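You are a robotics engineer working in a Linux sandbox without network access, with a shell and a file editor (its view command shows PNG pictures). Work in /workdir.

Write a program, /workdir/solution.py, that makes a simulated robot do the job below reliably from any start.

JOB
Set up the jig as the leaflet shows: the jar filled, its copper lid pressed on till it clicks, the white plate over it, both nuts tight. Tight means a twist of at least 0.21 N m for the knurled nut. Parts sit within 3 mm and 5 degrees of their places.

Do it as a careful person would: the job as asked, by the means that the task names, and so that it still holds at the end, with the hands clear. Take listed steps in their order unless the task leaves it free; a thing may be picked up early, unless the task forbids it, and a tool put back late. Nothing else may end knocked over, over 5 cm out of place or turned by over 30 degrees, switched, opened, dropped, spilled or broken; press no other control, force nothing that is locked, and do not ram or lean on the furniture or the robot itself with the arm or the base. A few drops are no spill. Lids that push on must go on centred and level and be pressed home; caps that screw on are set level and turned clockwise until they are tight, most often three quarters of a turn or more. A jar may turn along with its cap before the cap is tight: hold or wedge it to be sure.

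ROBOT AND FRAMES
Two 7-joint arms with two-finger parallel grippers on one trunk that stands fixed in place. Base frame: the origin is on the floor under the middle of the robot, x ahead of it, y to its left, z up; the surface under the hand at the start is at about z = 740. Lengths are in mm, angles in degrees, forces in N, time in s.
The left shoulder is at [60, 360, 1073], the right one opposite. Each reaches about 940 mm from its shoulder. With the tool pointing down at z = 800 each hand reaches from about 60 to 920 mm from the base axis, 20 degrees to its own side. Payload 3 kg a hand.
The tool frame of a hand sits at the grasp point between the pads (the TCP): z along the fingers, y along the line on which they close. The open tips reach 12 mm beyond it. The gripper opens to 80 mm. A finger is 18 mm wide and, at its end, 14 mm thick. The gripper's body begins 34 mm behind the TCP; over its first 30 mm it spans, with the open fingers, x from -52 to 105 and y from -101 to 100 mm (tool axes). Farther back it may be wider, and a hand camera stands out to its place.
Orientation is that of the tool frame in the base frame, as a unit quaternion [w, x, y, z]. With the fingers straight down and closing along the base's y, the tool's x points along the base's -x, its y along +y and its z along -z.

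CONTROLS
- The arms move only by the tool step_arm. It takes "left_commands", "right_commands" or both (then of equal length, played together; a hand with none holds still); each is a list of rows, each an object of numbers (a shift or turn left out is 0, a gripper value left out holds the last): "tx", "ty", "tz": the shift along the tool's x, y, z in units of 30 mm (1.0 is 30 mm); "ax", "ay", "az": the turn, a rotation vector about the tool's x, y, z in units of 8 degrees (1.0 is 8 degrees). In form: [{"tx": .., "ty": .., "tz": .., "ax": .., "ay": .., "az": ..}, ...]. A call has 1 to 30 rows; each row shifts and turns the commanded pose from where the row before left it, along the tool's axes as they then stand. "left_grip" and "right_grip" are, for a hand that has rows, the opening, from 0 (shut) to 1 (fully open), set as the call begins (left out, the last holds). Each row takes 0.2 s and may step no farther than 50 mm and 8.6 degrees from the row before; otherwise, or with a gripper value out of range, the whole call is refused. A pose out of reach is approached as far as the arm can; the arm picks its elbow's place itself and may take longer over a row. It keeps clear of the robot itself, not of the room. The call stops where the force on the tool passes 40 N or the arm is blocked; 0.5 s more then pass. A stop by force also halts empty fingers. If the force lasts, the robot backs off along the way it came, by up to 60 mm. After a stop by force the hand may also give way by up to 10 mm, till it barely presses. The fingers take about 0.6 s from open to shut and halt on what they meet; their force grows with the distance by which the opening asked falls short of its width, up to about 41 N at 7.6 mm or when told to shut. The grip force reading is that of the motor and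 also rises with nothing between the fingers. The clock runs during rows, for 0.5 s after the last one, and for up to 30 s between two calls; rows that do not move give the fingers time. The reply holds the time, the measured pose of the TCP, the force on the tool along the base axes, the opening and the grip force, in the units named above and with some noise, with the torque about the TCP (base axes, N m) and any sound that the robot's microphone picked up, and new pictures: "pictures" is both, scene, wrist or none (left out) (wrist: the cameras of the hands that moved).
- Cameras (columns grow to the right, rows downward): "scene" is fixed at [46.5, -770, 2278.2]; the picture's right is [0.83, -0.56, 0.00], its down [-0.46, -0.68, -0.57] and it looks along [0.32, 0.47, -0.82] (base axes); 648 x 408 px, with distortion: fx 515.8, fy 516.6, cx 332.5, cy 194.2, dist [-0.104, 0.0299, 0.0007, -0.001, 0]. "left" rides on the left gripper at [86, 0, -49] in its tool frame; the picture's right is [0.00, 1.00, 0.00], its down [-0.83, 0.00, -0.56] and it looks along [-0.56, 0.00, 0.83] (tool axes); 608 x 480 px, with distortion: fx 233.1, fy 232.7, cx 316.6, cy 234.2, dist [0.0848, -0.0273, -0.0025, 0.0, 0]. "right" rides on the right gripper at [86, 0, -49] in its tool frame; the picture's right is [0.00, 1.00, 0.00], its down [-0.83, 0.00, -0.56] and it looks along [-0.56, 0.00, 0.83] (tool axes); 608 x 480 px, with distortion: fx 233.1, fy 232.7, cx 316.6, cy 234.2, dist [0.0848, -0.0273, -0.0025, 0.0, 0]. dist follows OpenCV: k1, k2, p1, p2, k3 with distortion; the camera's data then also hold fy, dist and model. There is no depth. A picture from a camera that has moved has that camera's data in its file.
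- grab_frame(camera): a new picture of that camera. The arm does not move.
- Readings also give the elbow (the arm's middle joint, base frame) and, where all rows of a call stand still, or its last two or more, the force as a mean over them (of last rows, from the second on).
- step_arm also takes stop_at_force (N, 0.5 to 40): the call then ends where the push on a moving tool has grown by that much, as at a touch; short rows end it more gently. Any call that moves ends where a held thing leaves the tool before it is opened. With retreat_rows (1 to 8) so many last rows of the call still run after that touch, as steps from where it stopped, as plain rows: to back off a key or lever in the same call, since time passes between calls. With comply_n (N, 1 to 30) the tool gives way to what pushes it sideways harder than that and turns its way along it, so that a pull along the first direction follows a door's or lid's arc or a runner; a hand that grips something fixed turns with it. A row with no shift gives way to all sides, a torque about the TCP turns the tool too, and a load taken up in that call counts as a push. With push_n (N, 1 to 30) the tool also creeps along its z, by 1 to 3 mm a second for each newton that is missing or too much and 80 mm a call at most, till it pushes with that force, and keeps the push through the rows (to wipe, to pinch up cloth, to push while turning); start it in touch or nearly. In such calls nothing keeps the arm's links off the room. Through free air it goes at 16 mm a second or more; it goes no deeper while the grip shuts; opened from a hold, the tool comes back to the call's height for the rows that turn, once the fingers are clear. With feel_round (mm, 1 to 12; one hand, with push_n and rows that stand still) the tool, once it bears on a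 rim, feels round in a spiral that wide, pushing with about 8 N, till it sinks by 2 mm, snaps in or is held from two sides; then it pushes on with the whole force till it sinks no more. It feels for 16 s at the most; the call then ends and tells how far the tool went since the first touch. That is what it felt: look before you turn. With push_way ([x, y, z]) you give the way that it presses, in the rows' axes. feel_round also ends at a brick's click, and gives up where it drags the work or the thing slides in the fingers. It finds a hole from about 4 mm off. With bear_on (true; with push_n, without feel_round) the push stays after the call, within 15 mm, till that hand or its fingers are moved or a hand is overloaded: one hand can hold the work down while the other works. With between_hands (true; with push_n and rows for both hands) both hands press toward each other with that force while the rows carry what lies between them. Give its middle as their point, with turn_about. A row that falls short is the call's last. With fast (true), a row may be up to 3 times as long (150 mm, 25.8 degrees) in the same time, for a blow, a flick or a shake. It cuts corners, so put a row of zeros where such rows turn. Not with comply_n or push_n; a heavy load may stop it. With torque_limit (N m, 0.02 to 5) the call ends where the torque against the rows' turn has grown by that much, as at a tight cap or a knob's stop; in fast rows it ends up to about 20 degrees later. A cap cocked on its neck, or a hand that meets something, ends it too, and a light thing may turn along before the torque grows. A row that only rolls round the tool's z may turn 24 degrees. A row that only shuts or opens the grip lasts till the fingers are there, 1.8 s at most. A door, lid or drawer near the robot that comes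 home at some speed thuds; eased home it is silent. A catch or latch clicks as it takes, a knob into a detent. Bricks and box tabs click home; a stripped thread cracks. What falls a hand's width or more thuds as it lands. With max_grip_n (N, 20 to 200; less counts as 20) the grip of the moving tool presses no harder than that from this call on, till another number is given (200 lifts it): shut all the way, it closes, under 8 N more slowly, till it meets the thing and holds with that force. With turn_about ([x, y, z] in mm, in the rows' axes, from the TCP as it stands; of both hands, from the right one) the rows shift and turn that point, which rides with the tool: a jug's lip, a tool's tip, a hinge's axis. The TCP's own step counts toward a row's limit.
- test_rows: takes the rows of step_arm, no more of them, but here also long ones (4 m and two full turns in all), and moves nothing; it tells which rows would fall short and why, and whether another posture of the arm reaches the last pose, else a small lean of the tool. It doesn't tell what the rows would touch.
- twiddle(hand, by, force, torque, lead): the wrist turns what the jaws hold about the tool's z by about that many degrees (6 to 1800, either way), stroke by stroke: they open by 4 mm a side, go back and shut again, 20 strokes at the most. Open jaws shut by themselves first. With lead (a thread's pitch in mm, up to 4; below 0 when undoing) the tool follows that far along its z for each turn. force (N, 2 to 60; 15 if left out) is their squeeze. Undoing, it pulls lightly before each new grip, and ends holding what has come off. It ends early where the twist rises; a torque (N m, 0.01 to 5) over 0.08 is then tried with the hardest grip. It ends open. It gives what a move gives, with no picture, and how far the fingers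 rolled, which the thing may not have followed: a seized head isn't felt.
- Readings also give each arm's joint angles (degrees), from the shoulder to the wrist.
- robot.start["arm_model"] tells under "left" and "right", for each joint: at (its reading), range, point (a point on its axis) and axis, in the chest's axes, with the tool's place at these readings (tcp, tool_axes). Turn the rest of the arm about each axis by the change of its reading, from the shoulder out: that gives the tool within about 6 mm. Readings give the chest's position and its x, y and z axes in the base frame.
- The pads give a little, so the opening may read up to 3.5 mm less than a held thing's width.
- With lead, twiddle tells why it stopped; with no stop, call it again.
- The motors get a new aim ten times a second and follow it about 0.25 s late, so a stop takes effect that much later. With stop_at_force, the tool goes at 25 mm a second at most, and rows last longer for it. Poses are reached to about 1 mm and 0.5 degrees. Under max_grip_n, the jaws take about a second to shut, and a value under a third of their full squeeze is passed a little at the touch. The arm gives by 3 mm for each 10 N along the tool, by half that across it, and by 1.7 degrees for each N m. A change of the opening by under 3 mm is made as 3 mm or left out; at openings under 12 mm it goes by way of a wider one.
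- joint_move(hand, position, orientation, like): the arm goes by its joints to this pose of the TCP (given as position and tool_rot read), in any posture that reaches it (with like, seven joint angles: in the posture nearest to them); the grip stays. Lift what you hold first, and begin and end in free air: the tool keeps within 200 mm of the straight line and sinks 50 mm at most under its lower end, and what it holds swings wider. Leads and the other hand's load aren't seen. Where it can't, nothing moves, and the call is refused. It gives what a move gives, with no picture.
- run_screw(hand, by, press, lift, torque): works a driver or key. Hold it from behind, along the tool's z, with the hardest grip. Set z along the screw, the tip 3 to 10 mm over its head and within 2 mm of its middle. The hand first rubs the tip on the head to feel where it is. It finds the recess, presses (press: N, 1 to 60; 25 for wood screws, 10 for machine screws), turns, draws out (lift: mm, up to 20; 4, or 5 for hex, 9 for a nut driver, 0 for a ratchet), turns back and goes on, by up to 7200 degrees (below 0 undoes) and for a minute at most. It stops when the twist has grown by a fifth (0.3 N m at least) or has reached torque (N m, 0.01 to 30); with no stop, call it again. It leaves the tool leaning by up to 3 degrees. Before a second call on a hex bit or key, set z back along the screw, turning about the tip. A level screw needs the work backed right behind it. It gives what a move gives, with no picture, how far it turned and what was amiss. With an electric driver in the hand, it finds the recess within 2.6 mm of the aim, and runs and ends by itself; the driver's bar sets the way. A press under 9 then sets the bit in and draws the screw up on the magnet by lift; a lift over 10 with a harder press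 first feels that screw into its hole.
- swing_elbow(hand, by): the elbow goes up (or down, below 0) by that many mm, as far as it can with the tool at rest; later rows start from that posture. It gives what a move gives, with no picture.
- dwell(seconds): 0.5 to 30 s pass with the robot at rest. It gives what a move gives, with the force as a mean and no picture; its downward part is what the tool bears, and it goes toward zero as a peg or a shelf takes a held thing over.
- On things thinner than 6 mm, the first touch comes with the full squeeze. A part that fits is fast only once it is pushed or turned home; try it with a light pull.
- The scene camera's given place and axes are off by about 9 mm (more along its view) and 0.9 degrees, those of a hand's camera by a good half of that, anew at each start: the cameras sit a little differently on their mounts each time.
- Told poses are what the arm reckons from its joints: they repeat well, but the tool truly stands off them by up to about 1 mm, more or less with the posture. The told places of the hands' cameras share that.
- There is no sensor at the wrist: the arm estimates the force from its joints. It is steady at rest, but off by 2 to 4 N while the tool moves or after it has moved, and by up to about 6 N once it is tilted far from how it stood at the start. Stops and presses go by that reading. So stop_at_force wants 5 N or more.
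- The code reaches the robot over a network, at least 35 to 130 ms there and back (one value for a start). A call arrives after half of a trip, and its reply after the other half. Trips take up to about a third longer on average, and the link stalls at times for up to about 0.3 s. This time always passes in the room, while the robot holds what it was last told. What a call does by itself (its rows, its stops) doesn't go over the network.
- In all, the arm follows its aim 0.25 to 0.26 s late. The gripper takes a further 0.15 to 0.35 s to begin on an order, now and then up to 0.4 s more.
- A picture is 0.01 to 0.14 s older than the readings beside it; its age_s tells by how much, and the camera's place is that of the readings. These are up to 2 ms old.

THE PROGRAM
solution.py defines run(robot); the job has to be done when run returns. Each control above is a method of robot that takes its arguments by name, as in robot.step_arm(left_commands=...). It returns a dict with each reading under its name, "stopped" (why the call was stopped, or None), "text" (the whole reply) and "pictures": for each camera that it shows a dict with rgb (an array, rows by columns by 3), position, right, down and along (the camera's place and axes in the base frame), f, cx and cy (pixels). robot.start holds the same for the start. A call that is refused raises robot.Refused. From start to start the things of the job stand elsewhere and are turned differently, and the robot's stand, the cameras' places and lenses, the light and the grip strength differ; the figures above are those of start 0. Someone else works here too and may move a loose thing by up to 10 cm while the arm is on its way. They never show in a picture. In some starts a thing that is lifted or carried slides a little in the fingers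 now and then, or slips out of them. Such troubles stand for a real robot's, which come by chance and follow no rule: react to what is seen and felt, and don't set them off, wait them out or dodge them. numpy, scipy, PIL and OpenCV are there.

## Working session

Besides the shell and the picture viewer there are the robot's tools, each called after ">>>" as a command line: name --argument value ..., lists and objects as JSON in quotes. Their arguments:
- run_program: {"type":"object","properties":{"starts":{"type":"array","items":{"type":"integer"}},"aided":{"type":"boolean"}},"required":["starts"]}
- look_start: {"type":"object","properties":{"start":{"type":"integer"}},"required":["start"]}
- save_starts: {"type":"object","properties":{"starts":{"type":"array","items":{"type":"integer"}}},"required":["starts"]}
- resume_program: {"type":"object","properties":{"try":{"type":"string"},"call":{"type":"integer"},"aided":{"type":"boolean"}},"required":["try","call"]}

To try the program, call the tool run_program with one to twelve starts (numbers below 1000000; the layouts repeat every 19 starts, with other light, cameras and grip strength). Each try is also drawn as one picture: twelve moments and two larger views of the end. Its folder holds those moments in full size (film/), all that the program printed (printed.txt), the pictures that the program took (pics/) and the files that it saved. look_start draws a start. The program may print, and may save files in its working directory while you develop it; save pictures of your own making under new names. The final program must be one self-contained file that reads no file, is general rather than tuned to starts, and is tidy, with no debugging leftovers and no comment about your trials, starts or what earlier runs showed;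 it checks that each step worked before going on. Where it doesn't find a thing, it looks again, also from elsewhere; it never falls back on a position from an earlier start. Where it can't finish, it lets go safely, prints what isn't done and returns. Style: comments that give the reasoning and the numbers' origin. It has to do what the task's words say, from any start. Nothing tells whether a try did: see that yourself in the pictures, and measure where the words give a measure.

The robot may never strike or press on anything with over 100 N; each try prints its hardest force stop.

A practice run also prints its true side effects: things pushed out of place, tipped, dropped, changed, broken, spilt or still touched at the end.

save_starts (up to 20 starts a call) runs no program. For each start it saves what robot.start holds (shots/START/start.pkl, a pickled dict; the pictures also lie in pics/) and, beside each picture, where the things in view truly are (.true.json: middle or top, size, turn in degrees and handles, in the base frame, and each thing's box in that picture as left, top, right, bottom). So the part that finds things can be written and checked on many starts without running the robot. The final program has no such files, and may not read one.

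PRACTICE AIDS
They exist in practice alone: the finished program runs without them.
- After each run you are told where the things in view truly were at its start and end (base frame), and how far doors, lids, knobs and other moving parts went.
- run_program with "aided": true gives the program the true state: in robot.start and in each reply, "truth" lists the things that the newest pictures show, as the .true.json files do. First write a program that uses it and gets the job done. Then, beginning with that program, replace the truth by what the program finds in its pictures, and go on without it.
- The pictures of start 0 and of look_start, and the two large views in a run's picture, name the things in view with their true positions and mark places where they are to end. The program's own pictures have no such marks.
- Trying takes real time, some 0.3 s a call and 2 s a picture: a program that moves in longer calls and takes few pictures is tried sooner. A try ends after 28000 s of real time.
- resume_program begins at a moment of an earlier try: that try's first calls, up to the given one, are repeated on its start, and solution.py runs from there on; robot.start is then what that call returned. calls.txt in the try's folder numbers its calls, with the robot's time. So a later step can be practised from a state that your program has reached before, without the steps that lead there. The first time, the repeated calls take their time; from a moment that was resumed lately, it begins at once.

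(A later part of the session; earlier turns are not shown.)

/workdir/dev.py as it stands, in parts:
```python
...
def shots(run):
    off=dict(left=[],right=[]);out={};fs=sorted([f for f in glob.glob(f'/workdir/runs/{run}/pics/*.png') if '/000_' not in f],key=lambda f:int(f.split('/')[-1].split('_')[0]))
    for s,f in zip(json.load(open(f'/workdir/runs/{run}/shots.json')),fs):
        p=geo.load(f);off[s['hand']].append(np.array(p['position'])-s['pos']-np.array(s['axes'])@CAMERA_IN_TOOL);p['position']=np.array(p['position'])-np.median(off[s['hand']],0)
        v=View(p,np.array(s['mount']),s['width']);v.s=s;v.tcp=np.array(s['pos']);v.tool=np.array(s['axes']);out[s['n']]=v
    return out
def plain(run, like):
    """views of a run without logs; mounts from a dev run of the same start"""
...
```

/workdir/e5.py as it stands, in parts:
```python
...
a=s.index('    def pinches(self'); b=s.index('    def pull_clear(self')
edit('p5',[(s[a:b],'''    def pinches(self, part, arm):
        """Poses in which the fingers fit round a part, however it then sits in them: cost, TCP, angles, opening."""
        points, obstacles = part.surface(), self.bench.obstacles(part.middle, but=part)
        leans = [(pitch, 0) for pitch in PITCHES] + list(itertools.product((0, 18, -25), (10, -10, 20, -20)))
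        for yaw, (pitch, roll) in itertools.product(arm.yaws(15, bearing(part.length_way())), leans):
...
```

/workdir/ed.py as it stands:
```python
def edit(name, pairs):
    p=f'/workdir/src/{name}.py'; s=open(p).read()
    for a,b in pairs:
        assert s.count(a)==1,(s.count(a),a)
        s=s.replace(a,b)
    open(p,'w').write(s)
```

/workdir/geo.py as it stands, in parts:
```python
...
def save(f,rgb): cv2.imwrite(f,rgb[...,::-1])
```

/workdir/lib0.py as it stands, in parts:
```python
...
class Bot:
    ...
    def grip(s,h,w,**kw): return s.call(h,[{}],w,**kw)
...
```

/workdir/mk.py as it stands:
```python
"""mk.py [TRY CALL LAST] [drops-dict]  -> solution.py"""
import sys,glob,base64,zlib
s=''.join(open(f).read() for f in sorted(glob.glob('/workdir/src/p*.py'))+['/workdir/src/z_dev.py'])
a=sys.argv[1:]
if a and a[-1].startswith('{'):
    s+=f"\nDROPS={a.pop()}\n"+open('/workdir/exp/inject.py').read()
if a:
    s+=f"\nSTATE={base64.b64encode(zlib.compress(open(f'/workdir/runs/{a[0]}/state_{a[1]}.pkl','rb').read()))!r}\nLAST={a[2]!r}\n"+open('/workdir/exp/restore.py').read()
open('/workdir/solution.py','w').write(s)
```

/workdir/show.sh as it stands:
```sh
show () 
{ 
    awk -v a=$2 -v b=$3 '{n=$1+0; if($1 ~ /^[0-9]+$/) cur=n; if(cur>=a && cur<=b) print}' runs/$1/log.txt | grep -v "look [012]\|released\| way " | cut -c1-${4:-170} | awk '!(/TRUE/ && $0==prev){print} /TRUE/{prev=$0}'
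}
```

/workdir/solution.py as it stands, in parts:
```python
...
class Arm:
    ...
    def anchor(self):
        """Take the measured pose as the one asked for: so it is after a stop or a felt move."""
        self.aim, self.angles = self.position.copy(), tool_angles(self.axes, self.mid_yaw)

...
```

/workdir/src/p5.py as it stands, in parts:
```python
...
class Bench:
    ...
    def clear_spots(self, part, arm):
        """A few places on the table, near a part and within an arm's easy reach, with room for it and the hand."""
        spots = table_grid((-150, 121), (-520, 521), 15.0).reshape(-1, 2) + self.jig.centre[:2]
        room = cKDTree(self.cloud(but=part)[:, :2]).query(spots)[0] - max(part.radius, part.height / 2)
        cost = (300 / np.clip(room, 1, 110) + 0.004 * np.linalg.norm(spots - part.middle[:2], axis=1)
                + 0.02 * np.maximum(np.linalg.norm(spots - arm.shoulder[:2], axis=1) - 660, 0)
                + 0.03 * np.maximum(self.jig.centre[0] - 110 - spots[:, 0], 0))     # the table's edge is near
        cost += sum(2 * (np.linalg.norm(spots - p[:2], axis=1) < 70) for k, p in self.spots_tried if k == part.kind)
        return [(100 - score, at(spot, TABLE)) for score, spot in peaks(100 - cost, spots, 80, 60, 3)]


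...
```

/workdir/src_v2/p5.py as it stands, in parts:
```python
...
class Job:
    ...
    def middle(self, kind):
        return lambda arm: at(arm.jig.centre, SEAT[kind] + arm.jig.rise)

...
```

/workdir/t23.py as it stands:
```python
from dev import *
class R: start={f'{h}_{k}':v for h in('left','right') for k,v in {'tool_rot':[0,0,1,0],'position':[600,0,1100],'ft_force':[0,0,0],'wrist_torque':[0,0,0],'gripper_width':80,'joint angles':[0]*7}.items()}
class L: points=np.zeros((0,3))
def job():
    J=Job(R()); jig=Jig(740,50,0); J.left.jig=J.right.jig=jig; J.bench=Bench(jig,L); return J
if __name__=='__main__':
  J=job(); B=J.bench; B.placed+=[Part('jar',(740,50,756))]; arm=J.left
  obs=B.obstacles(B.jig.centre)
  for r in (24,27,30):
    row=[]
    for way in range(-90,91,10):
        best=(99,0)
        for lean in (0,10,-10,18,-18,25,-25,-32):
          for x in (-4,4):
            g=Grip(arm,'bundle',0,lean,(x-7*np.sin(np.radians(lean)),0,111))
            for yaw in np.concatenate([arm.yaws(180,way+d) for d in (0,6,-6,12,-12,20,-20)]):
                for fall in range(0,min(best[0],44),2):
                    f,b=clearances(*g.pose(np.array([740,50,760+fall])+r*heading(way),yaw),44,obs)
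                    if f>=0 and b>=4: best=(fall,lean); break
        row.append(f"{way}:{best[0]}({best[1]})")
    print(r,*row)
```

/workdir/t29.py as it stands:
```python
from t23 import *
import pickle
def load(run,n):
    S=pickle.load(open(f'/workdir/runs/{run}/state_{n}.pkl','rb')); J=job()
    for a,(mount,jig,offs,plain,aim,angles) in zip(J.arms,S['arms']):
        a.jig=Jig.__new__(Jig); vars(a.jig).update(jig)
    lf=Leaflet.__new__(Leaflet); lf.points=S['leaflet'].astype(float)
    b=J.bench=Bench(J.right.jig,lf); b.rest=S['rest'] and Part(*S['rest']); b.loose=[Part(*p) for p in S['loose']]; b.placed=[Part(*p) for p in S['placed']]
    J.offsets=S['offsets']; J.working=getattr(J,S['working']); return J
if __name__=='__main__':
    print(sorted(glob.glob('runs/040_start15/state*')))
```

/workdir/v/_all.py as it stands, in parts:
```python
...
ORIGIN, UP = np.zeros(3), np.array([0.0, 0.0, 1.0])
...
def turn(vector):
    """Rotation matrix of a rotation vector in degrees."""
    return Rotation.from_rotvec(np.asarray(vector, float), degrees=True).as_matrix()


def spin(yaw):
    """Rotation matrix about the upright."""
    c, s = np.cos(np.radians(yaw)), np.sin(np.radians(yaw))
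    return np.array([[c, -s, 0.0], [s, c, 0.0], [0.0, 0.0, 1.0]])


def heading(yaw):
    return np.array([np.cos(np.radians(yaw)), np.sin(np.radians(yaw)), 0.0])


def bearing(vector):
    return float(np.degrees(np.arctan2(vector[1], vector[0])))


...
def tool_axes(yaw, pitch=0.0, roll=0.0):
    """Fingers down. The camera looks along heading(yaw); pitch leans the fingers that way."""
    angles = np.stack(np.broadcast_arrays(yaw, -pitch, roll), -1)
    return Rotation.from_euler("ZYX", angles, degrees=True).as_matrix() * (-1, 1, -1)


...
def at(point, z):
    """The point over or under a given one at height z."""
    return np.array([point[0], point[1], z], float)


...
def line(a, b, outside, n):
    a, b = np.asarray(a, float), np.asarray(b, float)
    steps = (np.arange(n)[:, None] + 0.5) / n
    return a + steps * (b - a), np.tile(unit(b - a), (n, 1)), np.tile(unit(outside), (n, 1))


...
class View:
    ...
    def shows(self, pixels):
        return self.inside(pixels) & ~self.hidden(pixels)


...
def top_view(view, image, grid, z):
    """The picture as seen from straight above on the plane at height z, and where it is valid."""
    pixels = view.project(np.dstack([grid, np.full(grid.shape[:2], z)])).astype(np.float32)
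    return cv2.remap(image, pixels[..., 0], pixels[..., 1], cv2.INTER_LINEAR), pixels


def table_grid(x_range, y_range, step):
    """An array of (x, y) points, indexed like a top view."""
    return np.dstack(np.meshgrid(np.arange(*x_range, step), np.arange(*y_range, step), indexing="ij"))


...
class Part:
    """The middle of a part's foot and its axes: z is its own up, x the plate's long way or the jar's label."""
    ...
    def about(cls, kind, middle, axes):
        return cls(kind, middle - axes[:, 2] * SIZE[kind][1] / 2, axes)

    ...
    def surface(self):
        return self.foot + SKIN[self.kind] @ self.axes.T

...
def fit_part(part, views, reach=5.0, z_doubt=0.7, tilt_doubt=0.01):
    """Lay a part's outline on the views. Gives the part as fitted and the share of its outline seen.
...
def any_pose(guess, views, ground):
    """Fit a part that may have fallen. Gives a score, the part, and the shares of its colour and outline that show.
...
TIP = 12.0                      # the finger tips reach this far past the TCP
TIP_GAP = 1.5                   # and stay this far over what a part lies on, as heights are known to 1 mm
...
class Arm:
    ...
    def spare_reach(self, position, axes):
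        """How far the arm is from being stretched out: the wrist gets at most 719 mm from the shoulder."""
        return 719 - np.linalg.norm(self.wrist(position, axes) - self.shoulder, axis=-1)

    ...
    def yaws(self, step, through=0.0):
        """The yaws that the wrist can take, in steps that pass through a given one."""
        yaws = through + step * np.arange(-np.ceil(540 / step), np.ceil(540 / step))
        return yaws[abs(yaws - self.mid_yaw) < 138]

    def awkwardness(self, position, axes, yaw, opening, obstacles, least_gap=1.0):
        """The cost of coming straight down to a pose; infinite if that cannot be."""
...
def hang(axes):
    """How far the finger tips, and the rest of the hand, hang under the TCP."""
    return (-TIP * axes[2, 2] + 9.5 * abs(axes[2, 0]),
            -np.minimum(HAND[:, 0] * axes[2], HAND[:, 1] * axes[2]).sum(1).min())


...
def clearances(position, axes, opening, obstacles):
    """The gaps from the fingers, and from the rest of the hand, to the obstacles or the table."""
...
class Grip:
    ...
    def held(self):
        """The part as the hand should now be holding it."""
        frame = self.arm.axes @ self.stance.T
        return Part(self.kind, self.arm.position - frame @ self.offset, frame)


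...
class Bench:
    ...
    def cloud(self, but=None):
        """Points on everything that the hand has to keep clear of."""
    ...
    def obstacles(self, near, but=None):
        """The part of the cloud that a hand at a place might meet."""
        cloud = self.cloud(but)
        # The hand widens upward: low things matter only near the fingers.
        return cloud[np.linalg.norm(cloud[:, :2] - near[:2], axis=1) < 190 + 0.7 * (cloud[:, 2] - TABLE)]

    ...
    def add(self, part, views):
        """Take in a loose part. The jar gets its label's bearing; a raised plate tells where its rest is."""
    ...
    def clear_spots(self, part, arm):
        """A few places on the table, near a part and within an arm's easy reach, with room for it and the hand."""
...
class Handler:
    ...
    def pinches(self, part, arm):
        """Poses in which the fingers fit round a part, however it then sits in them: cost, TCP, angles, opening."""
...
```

```bash
cd /workdir; cat > t43.py <<'E'
from t29 import *
S=plain('050_start41','051_start41')
J=load('051_start41',424); b=J.bench; b.loose=[p for p in b.loose if p.kind!='plate']
cl=[S[n] for n in (366,368,370,372)]
sc,p,c,sh=any_pose(Part('plate',(670,-254,754),spin(96)),cl,b.ground); b.add(p,cl); part=b.loose[-1]; print(part.middle,part.tilt)
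points=part.surface(); obs=b.obstacles(part.middle,but=part); arm=J.right
for yaw in (95.7,):
  for pitch,roll in ((0,10),(0,-10),(0,20),(0,-20),(0,14),(0,-14)):
    axes=tool_axes(yaw,pitch,roll); opening=np.ptp(points@axes[:,1])+6
    reach = hang(axes)[0] + (opening / 2 + 14.5) * abs(axes[2, 1]); rise = max(points[:, 2].min() + reach + TIP_GAP - part.middle[2], 0)
    tcp=part.middle-rise*axes[:,2]; x,y,z=((points-tcp)@axes).T; bt=y[(abs(x)<9)&(z<TIP-2)]
    print(roll,round(opening),round(rise,1),np.ptp(bt) if len(bt) else 0,np.ptp(y[abs(x)<9]),clearances(tcp,axes,opening,obs),arm.awkwardness(tcp,axes,yaw,opening,obs))
for arm in J.arms:
    for q in sorted(J.pinches(part,arm),key=lambda q:q[0])[:4]: print(arm.name,q)
print([str(q) for q in b.loose])
E
python t43.py
```

```text
[ 668.75 -255.35  753.47] 16.899504570989258
10 65 8.0 58.783195462821126 58.783195462821126 (np.float64(1.5767540505034212), np.float64(38.27265672002659)) 5.448937569688998
-10 62 7.8 42.15164376558818 56.2583816781369 (np.float64(-5.928582063894041), np.float64(38.071596813518)) inf
20 65 15.3 21.061989771067463 58.457992225368706 (np.float64(13.613537938173708), np.float64(9.200069998972255)) 1.6067700517079047
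-20 59 14.3 27.099801771436553 52.399241445980564 (np.float64(-5.939970161474882), np.float64(20.319236310116217)) inf
14 64 11.0 57.926159995197494 58.4319188720095 (np.float64(6.478624377562356), np.float64(16.672142227150683)) 0.8771466228404005
-14 61 10.6 32.29247450711846 54.914417306294524 (np.float64(-5.902974254406601), np.float64(33.262076103317895)) inf
left (np.float64(15.106465464666611), array([ 660.36, -171.75,  754.97]), array([-84.27,  10.  ,   0.  ]), np.float64(64.40232940279554))
left (np.float64(15.426034127246485), array([ 660.36, -171.75,  755.85]), array([-84.27,  18.  ,   0.  ]), np.float64(64.40232940279554))
left (np.float64(15.850873052451718), array([ 660.36, -171.75,  758.97]), array([-84.27,  10.  ,   0.  ]), np.float64(64.40232940279554))
left (np.float64(15.940968867039865), array([ 660.36, -171.75,  759.85]), array([-84.27,  18.  ,   0.  ]), np.float64(64.40232940279554))
right (np.float64(7.514830410858163), array([ 670.65, -255.16,  764.32]), array([95.73, 18.  , 10.  ]), np.float64(77.68287813499285))
right (np.float64(9.029246388518441), array([ 670.13, -255.21,  761.35]), array([95.73,  0.  , 10.  ]), np.float64(64.87169891441596))
right (np.float64(13.763971463938013), array([ 660.36, -171.75,  753.5 ]), array([95.73,  0.  ,  0.  ]), np.float64(64.40232940279554))
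right (np.float64(14.557441608734482), array([ 660.36, -171.75,  754.97]), array([95.73, 10.  ,  0.  ]), np.float64(64.40232940279554))
['nut at (787, -342)', 'nut at (772, -253)', 'washer at (734, -370)', 'plate at (669, -255)']
```

```bash
cd /workdir; cat >> t43.py <<'E'
print('----')
arm=J.right; under=at(part.middle,740); P=sorted(J.pinches(part,arm),key=lambda q:q[0])[:3]
for c,spot in b.clear_spots(part,arm):
    print(c,spot,[(round(arm.awkwardness(t+spot-under,tool_axes(*a),a[0],o,b.obstacles(spot,but=part)),1),round(arm.spare_reach(t+spot-under,tool_axes(*a))),abs(a[0]-arm.mid_yaw)) for _,t,a,o in P])
print(b.clear_spots(part,J.left))
E
python t43.py | sed -n '/----/,$p'
```

```text
----
11.321532400794155 [636.69 399.48 740.  ] [(inf, -138, np.float64(35.73329300581537)), (inf, -178, np.float64(35.73329300581537)), (inf, -217, np.float64(35.73329300581537))]
12.112078738806574 [696.69 399.48 740.  ] [(inf, -178, np.float64(35.73329300581537)), (inf, -217, np.float64(35.73329300581537)), (inf, -251, np.float64(35.73329300581537))]
12.366637815660198 [591.69 354.48 740.  ] [(inf, -75, np.float64(35.73329300581537)), (inf, -116, np.float64(35.73329300581537)), (inf, -155, np.float64(35.73329300581537))]
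[(5.406615789434184, array([666.69, 414.48, 740.  ])), (5.59175681514165, array([711.69, 459.48, 740.  ])), (5.647400724057633, array([651.69, 474.48, 740.  ]))]
```

```bash
cd /workdir; cat > e6.py <<'E'
from ed import edit
edit('p5',[('''        room = cKDTree(self.cloud(but=part)[:, :2]).query(spots)[0] - max(part.radius, part.height / 2)
''','''        if part.kind == "plate":    # it is long, so it keeps its bearing
            along, radius = np.linspace(-90, 90, 7)[:, None] * heading(part.yaw)[:2], 40
        else:
            along, radius = np.zeros((1, 2)), max(part.radius, part.height / 2)
        room = cKDTree(self.cloud(but=part)[:, :2]).query(spots[:, None] + along)[0].min(1) - radius
'''),
('''        for yaw in grip.arm.yaws(15):
            axis''','''        for yaw in grip.arm.yaws(180, part.yaw) if part.kind == "plate" else grip.arm.yaws(15):
            axis''')])
E
python e6.py; python t43.py | sed -n '/----/,$p' | cut -c1-200; python t41.py | tail -1; grep -n "step_arm" runs/050_start41/calls.txt | sed -n '195,215p' | cut -d: -f2 | tr '\n' ';'; sed -n 296,315p runs/050_start41/calls.txt | tr '\n' ';'
```

```text
----
11.52180427083431 [636.69 414.48 740.  ] [(inf, -149, np.float64(35.73329300581537)), (inf, -190, np.float64(35.73329300581537)), (inf, -229, np.float64(35.73329300581537))]
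12.223416067813389 [591.69 369.48 740.  ] [(inf, -86, np.float64(35.73329300581537)), (inf, -127, np.float64(35.73329300581537)), (inf, -167, np.float64(35.73329300581537))]
12.260854896962087 [696.69 414.48 740.  ] [(inf, -189, np.float64(35.73329300581537)), (inf, -228, np.float64(35.73329300581537)), (inf, -263, np.float64(35.73329300581537))]
[(5.406615789434184, array([666.69, 414.48, 740.  ])), (5.59175681514165, array([711.69, 459.48, 740.  ])), (5.647400724057633, array([651.69, 474.48, 740.  ]))]
    pull clear plate at (669, -255) left [ 660.36 -171.75  754.97] [-84.27  10.     0.  ] 64.35589630770903 [658.3  498.08 754.97]
269 468.9 s step_arm;271 471.7 s step_arm;272 472.9 s step_arm;273 473.8 s step_arm;275 475.4 s step_arm;277 486.4 s step_arm;278 489.7 s step_arm;279 493.9 s step_arm;281 495.9 s step_arm;282 496.6 s step_arm;283 497.4 s step_arm;285 500.2 s step_arm;287 501.5 s step_arm;288 508.2 s step_arm;289 511.6 s step_arm;291 515.0 s step_arm;292 516.2 s step_arm;293 517.1 s step_arm;295 518.1 s step_arm;297 519.0 s step_arm;298 522.0 s step_arm;296 518.2 s grab_frame;297 519.0 s step_arm;298 522.0 s step_arm;299 525.4 s step_arm;300 525.4 s grab_frame;301 527.1 s step_arm;302 527.8 s step_arm;303 528.5 s step_arm;304 528.6 s grab_frame;305 531.4 s step_arm;306 531.4 s grab_frame;307 532.2 s step_arm;308 533.0 s step_arm;309 533.7 s step_arm;310 534.4 s step_arm;311 536.1 s step_arm;312 538.4 s step_arm;313 539.8 s step_arm;314 541.5 s step_arm;315 544.6 s step_arm;
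```

```bash
cd /workdir; sed -i 's/spots = table_grid((-150, 121), (-520, 521), 15.0)/spots = table_grid((-150, 121), (-585, 586), 15.0)/' src/p5.py; python t41.py | tail -1; python - <<'E'
from dev import *
S=plain('050_start41','051_start41')
g=table_grid((400,1200),(-950,1000),2.5); tot=np.zeros(g.shape[:2]+(3,)); w=np.zeros(g.shape[:2])+1e-6
for n,v in S.items():
    if n>405 or n<70:
        f,px=top_view(v,v.picture['rgb'].astype(np.float32),g,740); k=v.shows(px)*(1/np.linalg.norm(g-v.place[:2],axis=-1).clip(150))**3*1e6; tot+=f*k[...,None]; w+=k
im=(tot/w[...,None]*1.2).clip(0,255).astype(np.uint8)[::-1,::-1].copy()
for y in (-700,-500,0,500,700): cv2.line(im,(int((1000-y)/2.5),0),(int((1000-y)/2.5),320),(255,0,0))
geo.save('v/a.png',im)
E
```

```text
    pull clear plate at (669, -255) right [ 670.62 -255.16  764.32] [95.73 18.   10.  ] 77.69448752112311 [ 653.56 -535.33  764.32]
```

View /workdir/v/a.png

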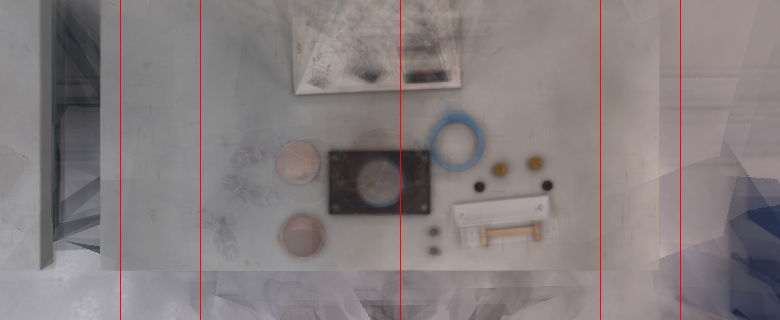

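```bash
cd /workdir; cat > e7.py <<'E'
from ed import edit
edit('p5',[('''                + 0.03 * np.maximum(self.jig.centre[0] - 110 - spots[:, 0], 0))     # the table's edge is near
''','''                # The table ends 220 mm in front of the jig's middle and 700 mm to each side.
                + 0.03 * np.maximum(abs(spots - self.jig.centre[:2]) - (110, 500), 0).sum(1))
''')])
E
python e7.py; python t41.py | tail -1; cat > exp/lost.py <<'E'

_restore0 = _restore
def _restore(self):
    step = _restore0(self)
    self.bench.loose = [p for p in self.bench.loose if p.kind not in step]
    for a in self.arms: a.anchor()
    self.working = self.right; self.mishap = np.array([680., -230, 818])
    return step
E
python mk.py 051_start41 424 "the plate" && cat exp/lost.py >> solution.py
```

```text
    pull clear plate at (669, -255) right [ 670.62 -255.16  764.32] [95.73 18.   10.  ] 77.69448752112311 [ 653.56 -535.33  764.32]
```

>>> resume_program --try "050_start41" --call 315 --aided true

```text
start 41: the program ran to its end; ended at 932 s after 228 calls; force stops 0; side effects: none; picture: runs/052_start41/film.png
truly, at the start (base frame, mm): nest ring middle [834.0, -143.0, 749.0], turned -84.0 degrees; sample jar middle [791.0, 254.0, 811.0], turned -91.0 degrees; white hold-down plate middle [618.0, -278.0, 759.0], turned -84.0 degrees; sample bundle middle [631.0, 451.0, 795.0], turned -116.0 degrees; sample bundle middle [716.0, 381.0, 795.0], turned -76.0 degrees; sample bundle middle [811.0, 361.0, 795.0], turned -78.0 degrees; black spacer middle [617.0, -85.0, 752.0], turned -61.0 degrees; thick washer middle [729.0, -200.0, 744.0], turned -94.0 degrees; black spacer middle [569.0, -84.0, 752.0], turned -72.0 degrees; thick washer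 middle [732.0, -369.0, 744.0], turned -75.0 degrees; copper sample lid middle [608.0, 241.0, 747.0], turned -106.0 degrees; knurled nut middle [770.0, -252.0, 748.0], turned -73.0 degrees; knurled nut middle [786.0, -341.0, 748.0], turned -123.0 degrees; plate rest middle [618.0, -278.0, 747.0], turned -84.0 degrees
truly, at the end (base frame, mm): nest ring middle [739.0, 50.0, 761.0], turned -84.0 degrees; sample jar middle [740.0, 50.0, 827.0], turned -90.0 degrees; white hold-down plate middle [737.0, 51.0, 925.0], turned -92.0 degrees; sample bundle middle [716.0, 62.0, 815.0], turned -112.0 degrees; sample bundle middle [740.0, 20.0, 815.0], turned -75.0 degrees; thick washer middle [729.0, -200.0, 744.0], turned -94.0 degrees; thick washer middle [732.0, -369.0, 744.0], turned -75.0 degrees; copper sample lid middle [740.0, 50.0, 894.0], turned -111.0 degrees; knurled nut middle [770.0, -252.0, 748.0], turned -73.0 degrees; knurled nut middle [786.0, -341.0, 748.0], turned -123.0 degrees; plate rest middle [618.0, -278.0, 747.0], turned -84.0 degrees
120 the plate: the plate did not go in; looking again
123 the plate: the plate slipped from the fingers; looking again
227 Stopped: no plate was found.
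```

```bash
cd /workdir; . ./show.sh; show 052_start41 0 400 170 | head -30
```

```text
0 == the plate
16 stray plate at (669, -255) z752.2 t17 colour 0.47 share 0.89
      TRUE [(668, -255, 753, 16)]
31 stray washer at (730, -200) z744.0 t0 colour 1.00 share 1.00
31 survey [ 631.7 -210.5    0. ] ['nut at (787, -342) z749 t0', 'nut at (772, -253) z749 t0', 'washer at (734, -370) z744 t0', 'plate at (669, -255) z753 t17', 'washer at
31 plan none
31 plan none
31 pull clear plate at (669, -255) right [ 670.6 -255.2  764.3] [95.7 18.  10. ] 77.63538976091883 [ 653.6 -535.3  764.3]
61 stray plate at (653, -534) z745.0 t0 colour 0.62 share 0.99
      TRUE [(652, -533, 745, 0)]
61 survey [ 652.  -535.2  777.1] ['nut at (787, -342) z749 t0', 'washer at (734, -370) z744 t0', 'plate at (653, -534) z745 t0'] {}
61 plan plate at (653, -534) tilt 0 cost 4.5 right yaw 99 lean 10 [ 0.  0. 15.] [741.7  49.5 901.7] 90 [0. 0. 1.]
73 grip 57.5 [ 652.4 -533.8  755.2] [ 0.2 -1.5 -0.2]
77 INHAND plate [741.9  50.4 953.5] seen [ 0.7 -0.2  0.7] 0.5 0.44 true off [ 0.6 -0.1  0.5] tilt 0
80 caught [741.2  50.6 935.9] 19.2
120 PRINT the plate: the plate did not go in; looking again
      122 ['stopped in row 5 (right hand): the held thing left the tool']
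122 SLIP plate 9.5 [709.9  44.9 948. ] stopped in row 5 (right hand):
123 PRINT the plate: the plate slipped from the fingers; looking again
132 confirm plate [-2.   3.2  0.4] 0.0 0.14 4
      TRUE [(737, 51, 925, 10)]
140 survey [709.9  44.9 953. ] ['washer at (730, -200) z744 t0'] {'plate': 1}
148 survey [631.7  49.5   0. ] ['washer at (730, -200) z744 t0'] {'plate': 1}
156 survey [871.7  49.5   0. ] [] {'plate': 1}
164 survey [ 631.7 -210.5    0. ] ['nut at (787, -342) z749 t0', 'nut at (772, -253) z749 t0', 'washer at (734, -370) z744 t0', 'washer at (730, -200) z744 t0'] {'plate':
173 survey [631.7 309.5   0. ] [] {'plate': 1}
182 survey [ 871.7 -210.5    0. ] ['nut at (787, -342) z749 t0', 'nut at (772, -253) z749 t0', 'washer at (734, -370) z744 t0', 'washer at (730, -200) z744 t0'] {'plate':
191 survey [871.7 309.5   0. ] [] {'plate': 1}
200 survey [ 631.7 -470.5    0. ] ['nut at (787, -342) z749 t0', 'nut at (772, -253) z749 t0', 'washer at (734, -370) z744 t0'] {'plate': 1}
209 survey [631.7 569.5   0. ] [] {'plate': 1}
```

```bash
cd /workdir; for d in runs/0[345]*; do [ -f $d/log.txt ] && awk -v d=${d#runs/} '/== the plate/{f=1;next} /== /{f=0} f&&/INHAND|caught|dabbed|touch|confirm|PRINT/{ if($2=="INHAND"){sub(/.*seen/,"");o=o" IN"$0} else if($2=="caught"){o=o" C"$NF} else if($2=="dabbed"){o=o" D"$3} else if($2=="touch"){sub(/^[^]]*\]/,"");o=o" T"$0} else if($2=="confirm"){sub(/.*plate/,"");o=o" F"$0} else o=o" !"} END{if(o)print d,o}' $d/log.txt; done | sed 's/  */ /g; s/true off//; s/tilt 0//' | cut -c1-170
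```

```text
037_start1 IN [ 0.2 0.1 -0.1] 0.1 0.7  [0.6 0.8 0.2]  T 0.7 [0.9 1.9 3.4] F [ 0.3 -0.5 0.4] 0.0 0.83 2
037_start2 IN [-0.1 -0. -0.4] 0.4 0.74  [-0.8 0.6 0.2]  T 1.0 [-0.7 1.2 1.7] F [ 0.1 -0.8 0.5] 0.0 0.75 2
037_start8 ! IN [-0.1 0.1 0.3] 0.3 0.61  [-0.7 0.5 -0. ]  T 0.6 [ 1.2 -0.5 -1.5] F [-0.3 -0.4 0.1] 0.0 0.62 2
040_start10 IN [-0.1 -0.1 -0.1] 0.1 0.52  [-0.2 -0.3 -0.5]  T 0.7 [-1.4 0.7 5.6] F [ 0.4 -0.6 0.7] 0.0 0.79 2
040_start16 IN [-0.2 -0. 0. ] 0.2 0.52  [ 0.1 1. -1.5]  T 0.6 [-0.2 2.3 0.8] F [0.4 0.9 0.5] 0.0 0.65 2
040_start9 IN [-0.3 -0.5 0.1] 0.2 0.7  [-0.1 -0.1 0.4]  T 1.0 [ 1. -0.2 -0.1] F [ 0.5 -0.8 0.6] 0.0 0.68 2
043_start12 ! IN [ 0.8 -0.3 -8. ] 0.3 0.17  [-0.6 0.4 9.3] tilt 4 T -2.0 [ 0.5 -1.2 1.3] F [-0.2 0.4 0.9] 0.0 0.6 2
043_start3 ! ! IN [ 0.1 8.5 -0.4] 0.0 0.14  [ 1.1 -0.4 11. ] tilt 5 T 1.8 [ 1.9 -1.3 -1.8] F [-2.7 -1.1 0.1] 0.0 0.26 2 F [ 1.1 -0.9 0.1] 0.0 0.16 4 ! F [ 1.2 -0.2 0. ] 0
044_start28 IN [-0.4 0.2 -0.5] 0.2 0.59  [ 0.8 0.2 -0.1]  T 0.8 [-1.8 -2.1 2.1] F [ 0.2 -0.8 0.7] 0.0 0.5 2
044_start29 IN [0.4 0.2 0. ] 0.1 0.62  [ 0.2 -0. 0.2]  T 0.7 [-1.6 1.7 2.2] F [-0. -0.8 0.3] 0.0 0.69 2
044_start30 IN [ 0.3 -0.1 0.1] 0.1 0.59  [ 0.4 -0.2 0. ]  T 0.9 [-0.8 -0.4 1.2] F [ 0.2 -0.6 0.5] 0.0 0.73 2
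044_start31 IN [ 0.1 -0.5 -0.3] 0.1 0.51  [ 0.1 0.7 -0.9]  T 9.9 [-0.1 -2. -1.4] F [-0.1 1. 0.4] 0.0 0.61 2
044_start32 IN [ 0.7 -0.4 -2.9] 0.1 0.63  [-0.1 0.1 -3.1]  T 3.5 [2.1 1.8 1.1] F [ 0.3 -0.6 0.8] 0.0 0.71 2
044_start33 IN [0. 0.1 0.1] 0.3 0.54  [-0.7 0.3 0.9]  T 0.2 [1. 2.4 1. ] F [-0.2 -0.2 0.3] 0.0 0.64 2
045_start34 IN [-0.4 -0.1 -0.1] 0.1 0.57  [ 0.5 -0.1 -0.1]  T 0.7 [-0.7 1.4 0.2] F [0.5 0.7 0.6] 0.0 0.51 2
045_start35 ! IN [0.1 0.2 0.8] 0.2 0.65  [-0.9 0.8 0.4]  T -0.4 [-3.2 -1.2 0.6] F [-0.1 -0.3 0.4] 0.0 0.76 2
045_start36 IN [ 1.2 -0.2 -0. ] 0.3 0.6  [ 0.8 -0.1 0.3]  T 0.5 [-0.2 -0.7 1.3] F [-0.2 -0.3 0.4] 0.0 0.69 2
045_start37 IN [-0.1 -0.5 -0.8] 0.3 0.55  [-1. -0.3 -0.7]  T 1.1 [1. 0.8 1.3] F [0.2 0.4 0.6] 0.0 0.68 2
045_start38 IN [ 0. 0. -0.5] 0.3 0.65  [-0.6 0.3 -0.9]  T -0.1 [-1. 1.4 0.3] F [ 0. -0.1 0. ] 0.0 0.67 2
045_start39 IN [ 1. -0.5 0.5] 0.4 0.77  [ 0.2 0.4 -0.6]  T 0.3 [ 0.4 -0.4 1.5] F [-0.1 -0. 0.7] 0.0 0.81 2
045_start40 IN [0.7 0.4 0.3] 0.3 0.65  [ 0.1 0.3 -0.3]  T 0.7 [-0.2 1.8 1. ] F [ 0.1 -0.8 0.6] 0.0 0.68 2
046_start4 IN [ 0.6 -0.3 -0.9] 0.4 0.6  [ 0.2 -0. -0.2]  T 0.6 [-1.2 0.1 -0.3] F [ 0.5 -1. 0.5] 0.0 0.69 2
051_start41 IN [-0.4 -0.1 -0.3] 0.4 0.45  [ 0.9 1. -0.6]  C31.8 D2 T 14.5 [ 1.5 0.2 -1.6] F [-1.3 1.2 0.2] 0.0 0.51 2
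052_start41 IN [ 0.7 -0.2 0.7] 0.5 0.44  [ 0.6 -0.1 0.5]  C19.2 ! ! F [-2. 3.2 0.4] 0.0 0.14 4 !
```

```bash
cd /workdir; cat > t44.py <<'E'
from dev import *
import re
for run in ('043_start12','043_start3','045_start34','045_start36','044_start32','044_start28','051_start41','052_start41'):
    S=shots(run)
    for l in open(f'runs/{run}/log.txt'):
        m=re.match(r'(\d+) INHAND plate \[(.*?)\]',l)
        if not m: continue
        v=S[int(m[1])]; mid=np.array(m[2].split(),float); yaw=bearing(-v.tool[:,0]); held=Part.about('plate',mid,spin(yaw))
        out=[]
        for slide,piv in [(s,0) for s in (0,4,8)]+[(s,p) for p in (-12,-8,-4,4,8,12) for s in (0,)]+[(-8,p) for p in (-4,4)]:
            g=Part.about('plate',mid-slide*UP,held.axes@turn([0,piv,0]))
            p,sh=fit_part(g,[v],3,3,3 if piv else 0.01); out.append((round(sh,2),slide,piv,round(p.tilt,1),round(p.middle[2]-mid[2],1)))
        print(run,l.split('true off')[1].strip(),[tuple(map(float,o)) for o in sorted(out)[::-1][:3]])
E
python t44.py
```

```text
043_start12 [-0.6  0.4  9.3] tilt 4 [(0.5, -8.0, -4.0, 3.5, 10.0), (0.36, 0.0, -8.0, 8.6, 3.5), (0.29, 0.0, -12.0, 12.1, 0.1)]
043_start3 [ 1.1 -0.4 11. ] tilt 5 [(0.3, -8.0, -4.0, 2.9, 8.6), (0.26, 0.0, -8.0, 5.4, 1.5), (0.2, 0.0, 4.0, 3.2, -0.5)]
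045_start34 [ 0.5 -0.1 -0.1] tilt 0 [(0.59, 0.0, 0.0, 0.0, -0.1), (0.57, 4.0, 0.0, 0.0, -0.1), (0.47, -8.0, 4.0, 4.0, 7.1)]
045_start36 [ 0.8 -0.1  0.3] tilt 0 [(0.6, -8.0, 4.0, 4.6, 7.4), (0.58, 0.0, 0.0, 0.0, -0.5), (0.21, 0.0, -4.0, 0.5, -1.1)]
044_start32 [-0.1  0.1 -3.1] tilt 0 [(0.68, 0.0, 4.0, 1.0, -1.4), (0.62, 4.0, 0.0, 0.0, -3.0), (0.6, 0.0, 0.0, 0.0, -3.0)]
044_start28 [ 0.8  0.2 -0.1] tilt 0 [(0.6, 4.0, 0.0, 0.0, -0.3), (0.6, 0.0, 0.0, 0.0, -0.3), (0.41, -8.0, 4.0, 4.1, 7.3)]
051_start41 [ 0.9  1.  -0.6] tilt 0 [(0.49, 0.0, 4.0, 1.2, 0.9), (0.46, 4.0, 0.0, 0.0, -1.0), (0.46, 0.0, 0.0, 0.0, -1.0)]
052_start41 [ 0.6 -0.1  0.5] tilt 0 [(0.47, 0.0, 0.0, 0.0, -0.1), (0.41, 4.0, 0.0, 0.0, 0.1), (0.32, -8.0, 4.0, 4.2, 7.4)]
```

```bash
cd /workdir && cat build.sh && wc -l src/*.py && cat mk.py && cat exp/lost.py && cat show.sh
```

```text
cd /workdir
if [ "$1" = final ]; then
cat src/p*.py | python -c "
import sys,re
s=sys.stdin.read()
s=s.replace('    def note(self, *words):\n        pass\n\n','')
s=re.sub(r'(?m)^ *self\.note\(.*\n','',s)
sys.stdout.write(s)" > solution.py
else cat src/p*.py src/z_dev.py > solution.py; fi; python -c "import solution"
   137 src/p1.py
   248 src/p2.py
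   510 src/p3.py
   370 src/p4.py
   891 src/p5.py
    53 src/z_dev.py
  2209 total
"""mk.py [TRY CALL LAST] [drops-dict]  -> solution.py"""
import sys,glob,base64,zlib
s=''.join(open(f).read() for f in sorted(glob.glob('/workdir/src/p*.py'))+['/workdir/src/z_dev.py'])
a=sys.argv[1:]
if a and a[-1].startswith('{'):
    s+=f"\nDROPS={a.pop()}\n"+open('/workdir/exp/inject.py').read()
if a:
    s+=f"\nSTATE={base64.b64encode(zlib.compress(open(f'/workdir/runs/{a[0]}/state_{a[1]}.pkl','rb').read()))!r}\nLAST={a[2]!r}\n"+open('/workdir/exp/restore.py').read()
open('/workdir/solution.py','w').write(s)

_restore0 = _restore
def _restore(self):
    step = _restore0(self)
    self.bench.loose = [p for p in self.bench.loose if p.kind not in step]
    for a in self.arms: a.anchor()
    self.working = self.right; self.mishap = np.array([680., -230, 818])
    return step
show () 
{ 
    awk -v a=$2 -v b=$3 '{n=$1+0; if($1 ~ /^[0-9]+$/) cur=n; if(cur>=a && cur<=b) print}' runs/$1/log.txt | grep -v "look [012]\|released\| way " | cut -c1-${4:-170} | awk '!(/TRUE/ && $0==prev){print} /TRUE/{prev=$0}'
}
```

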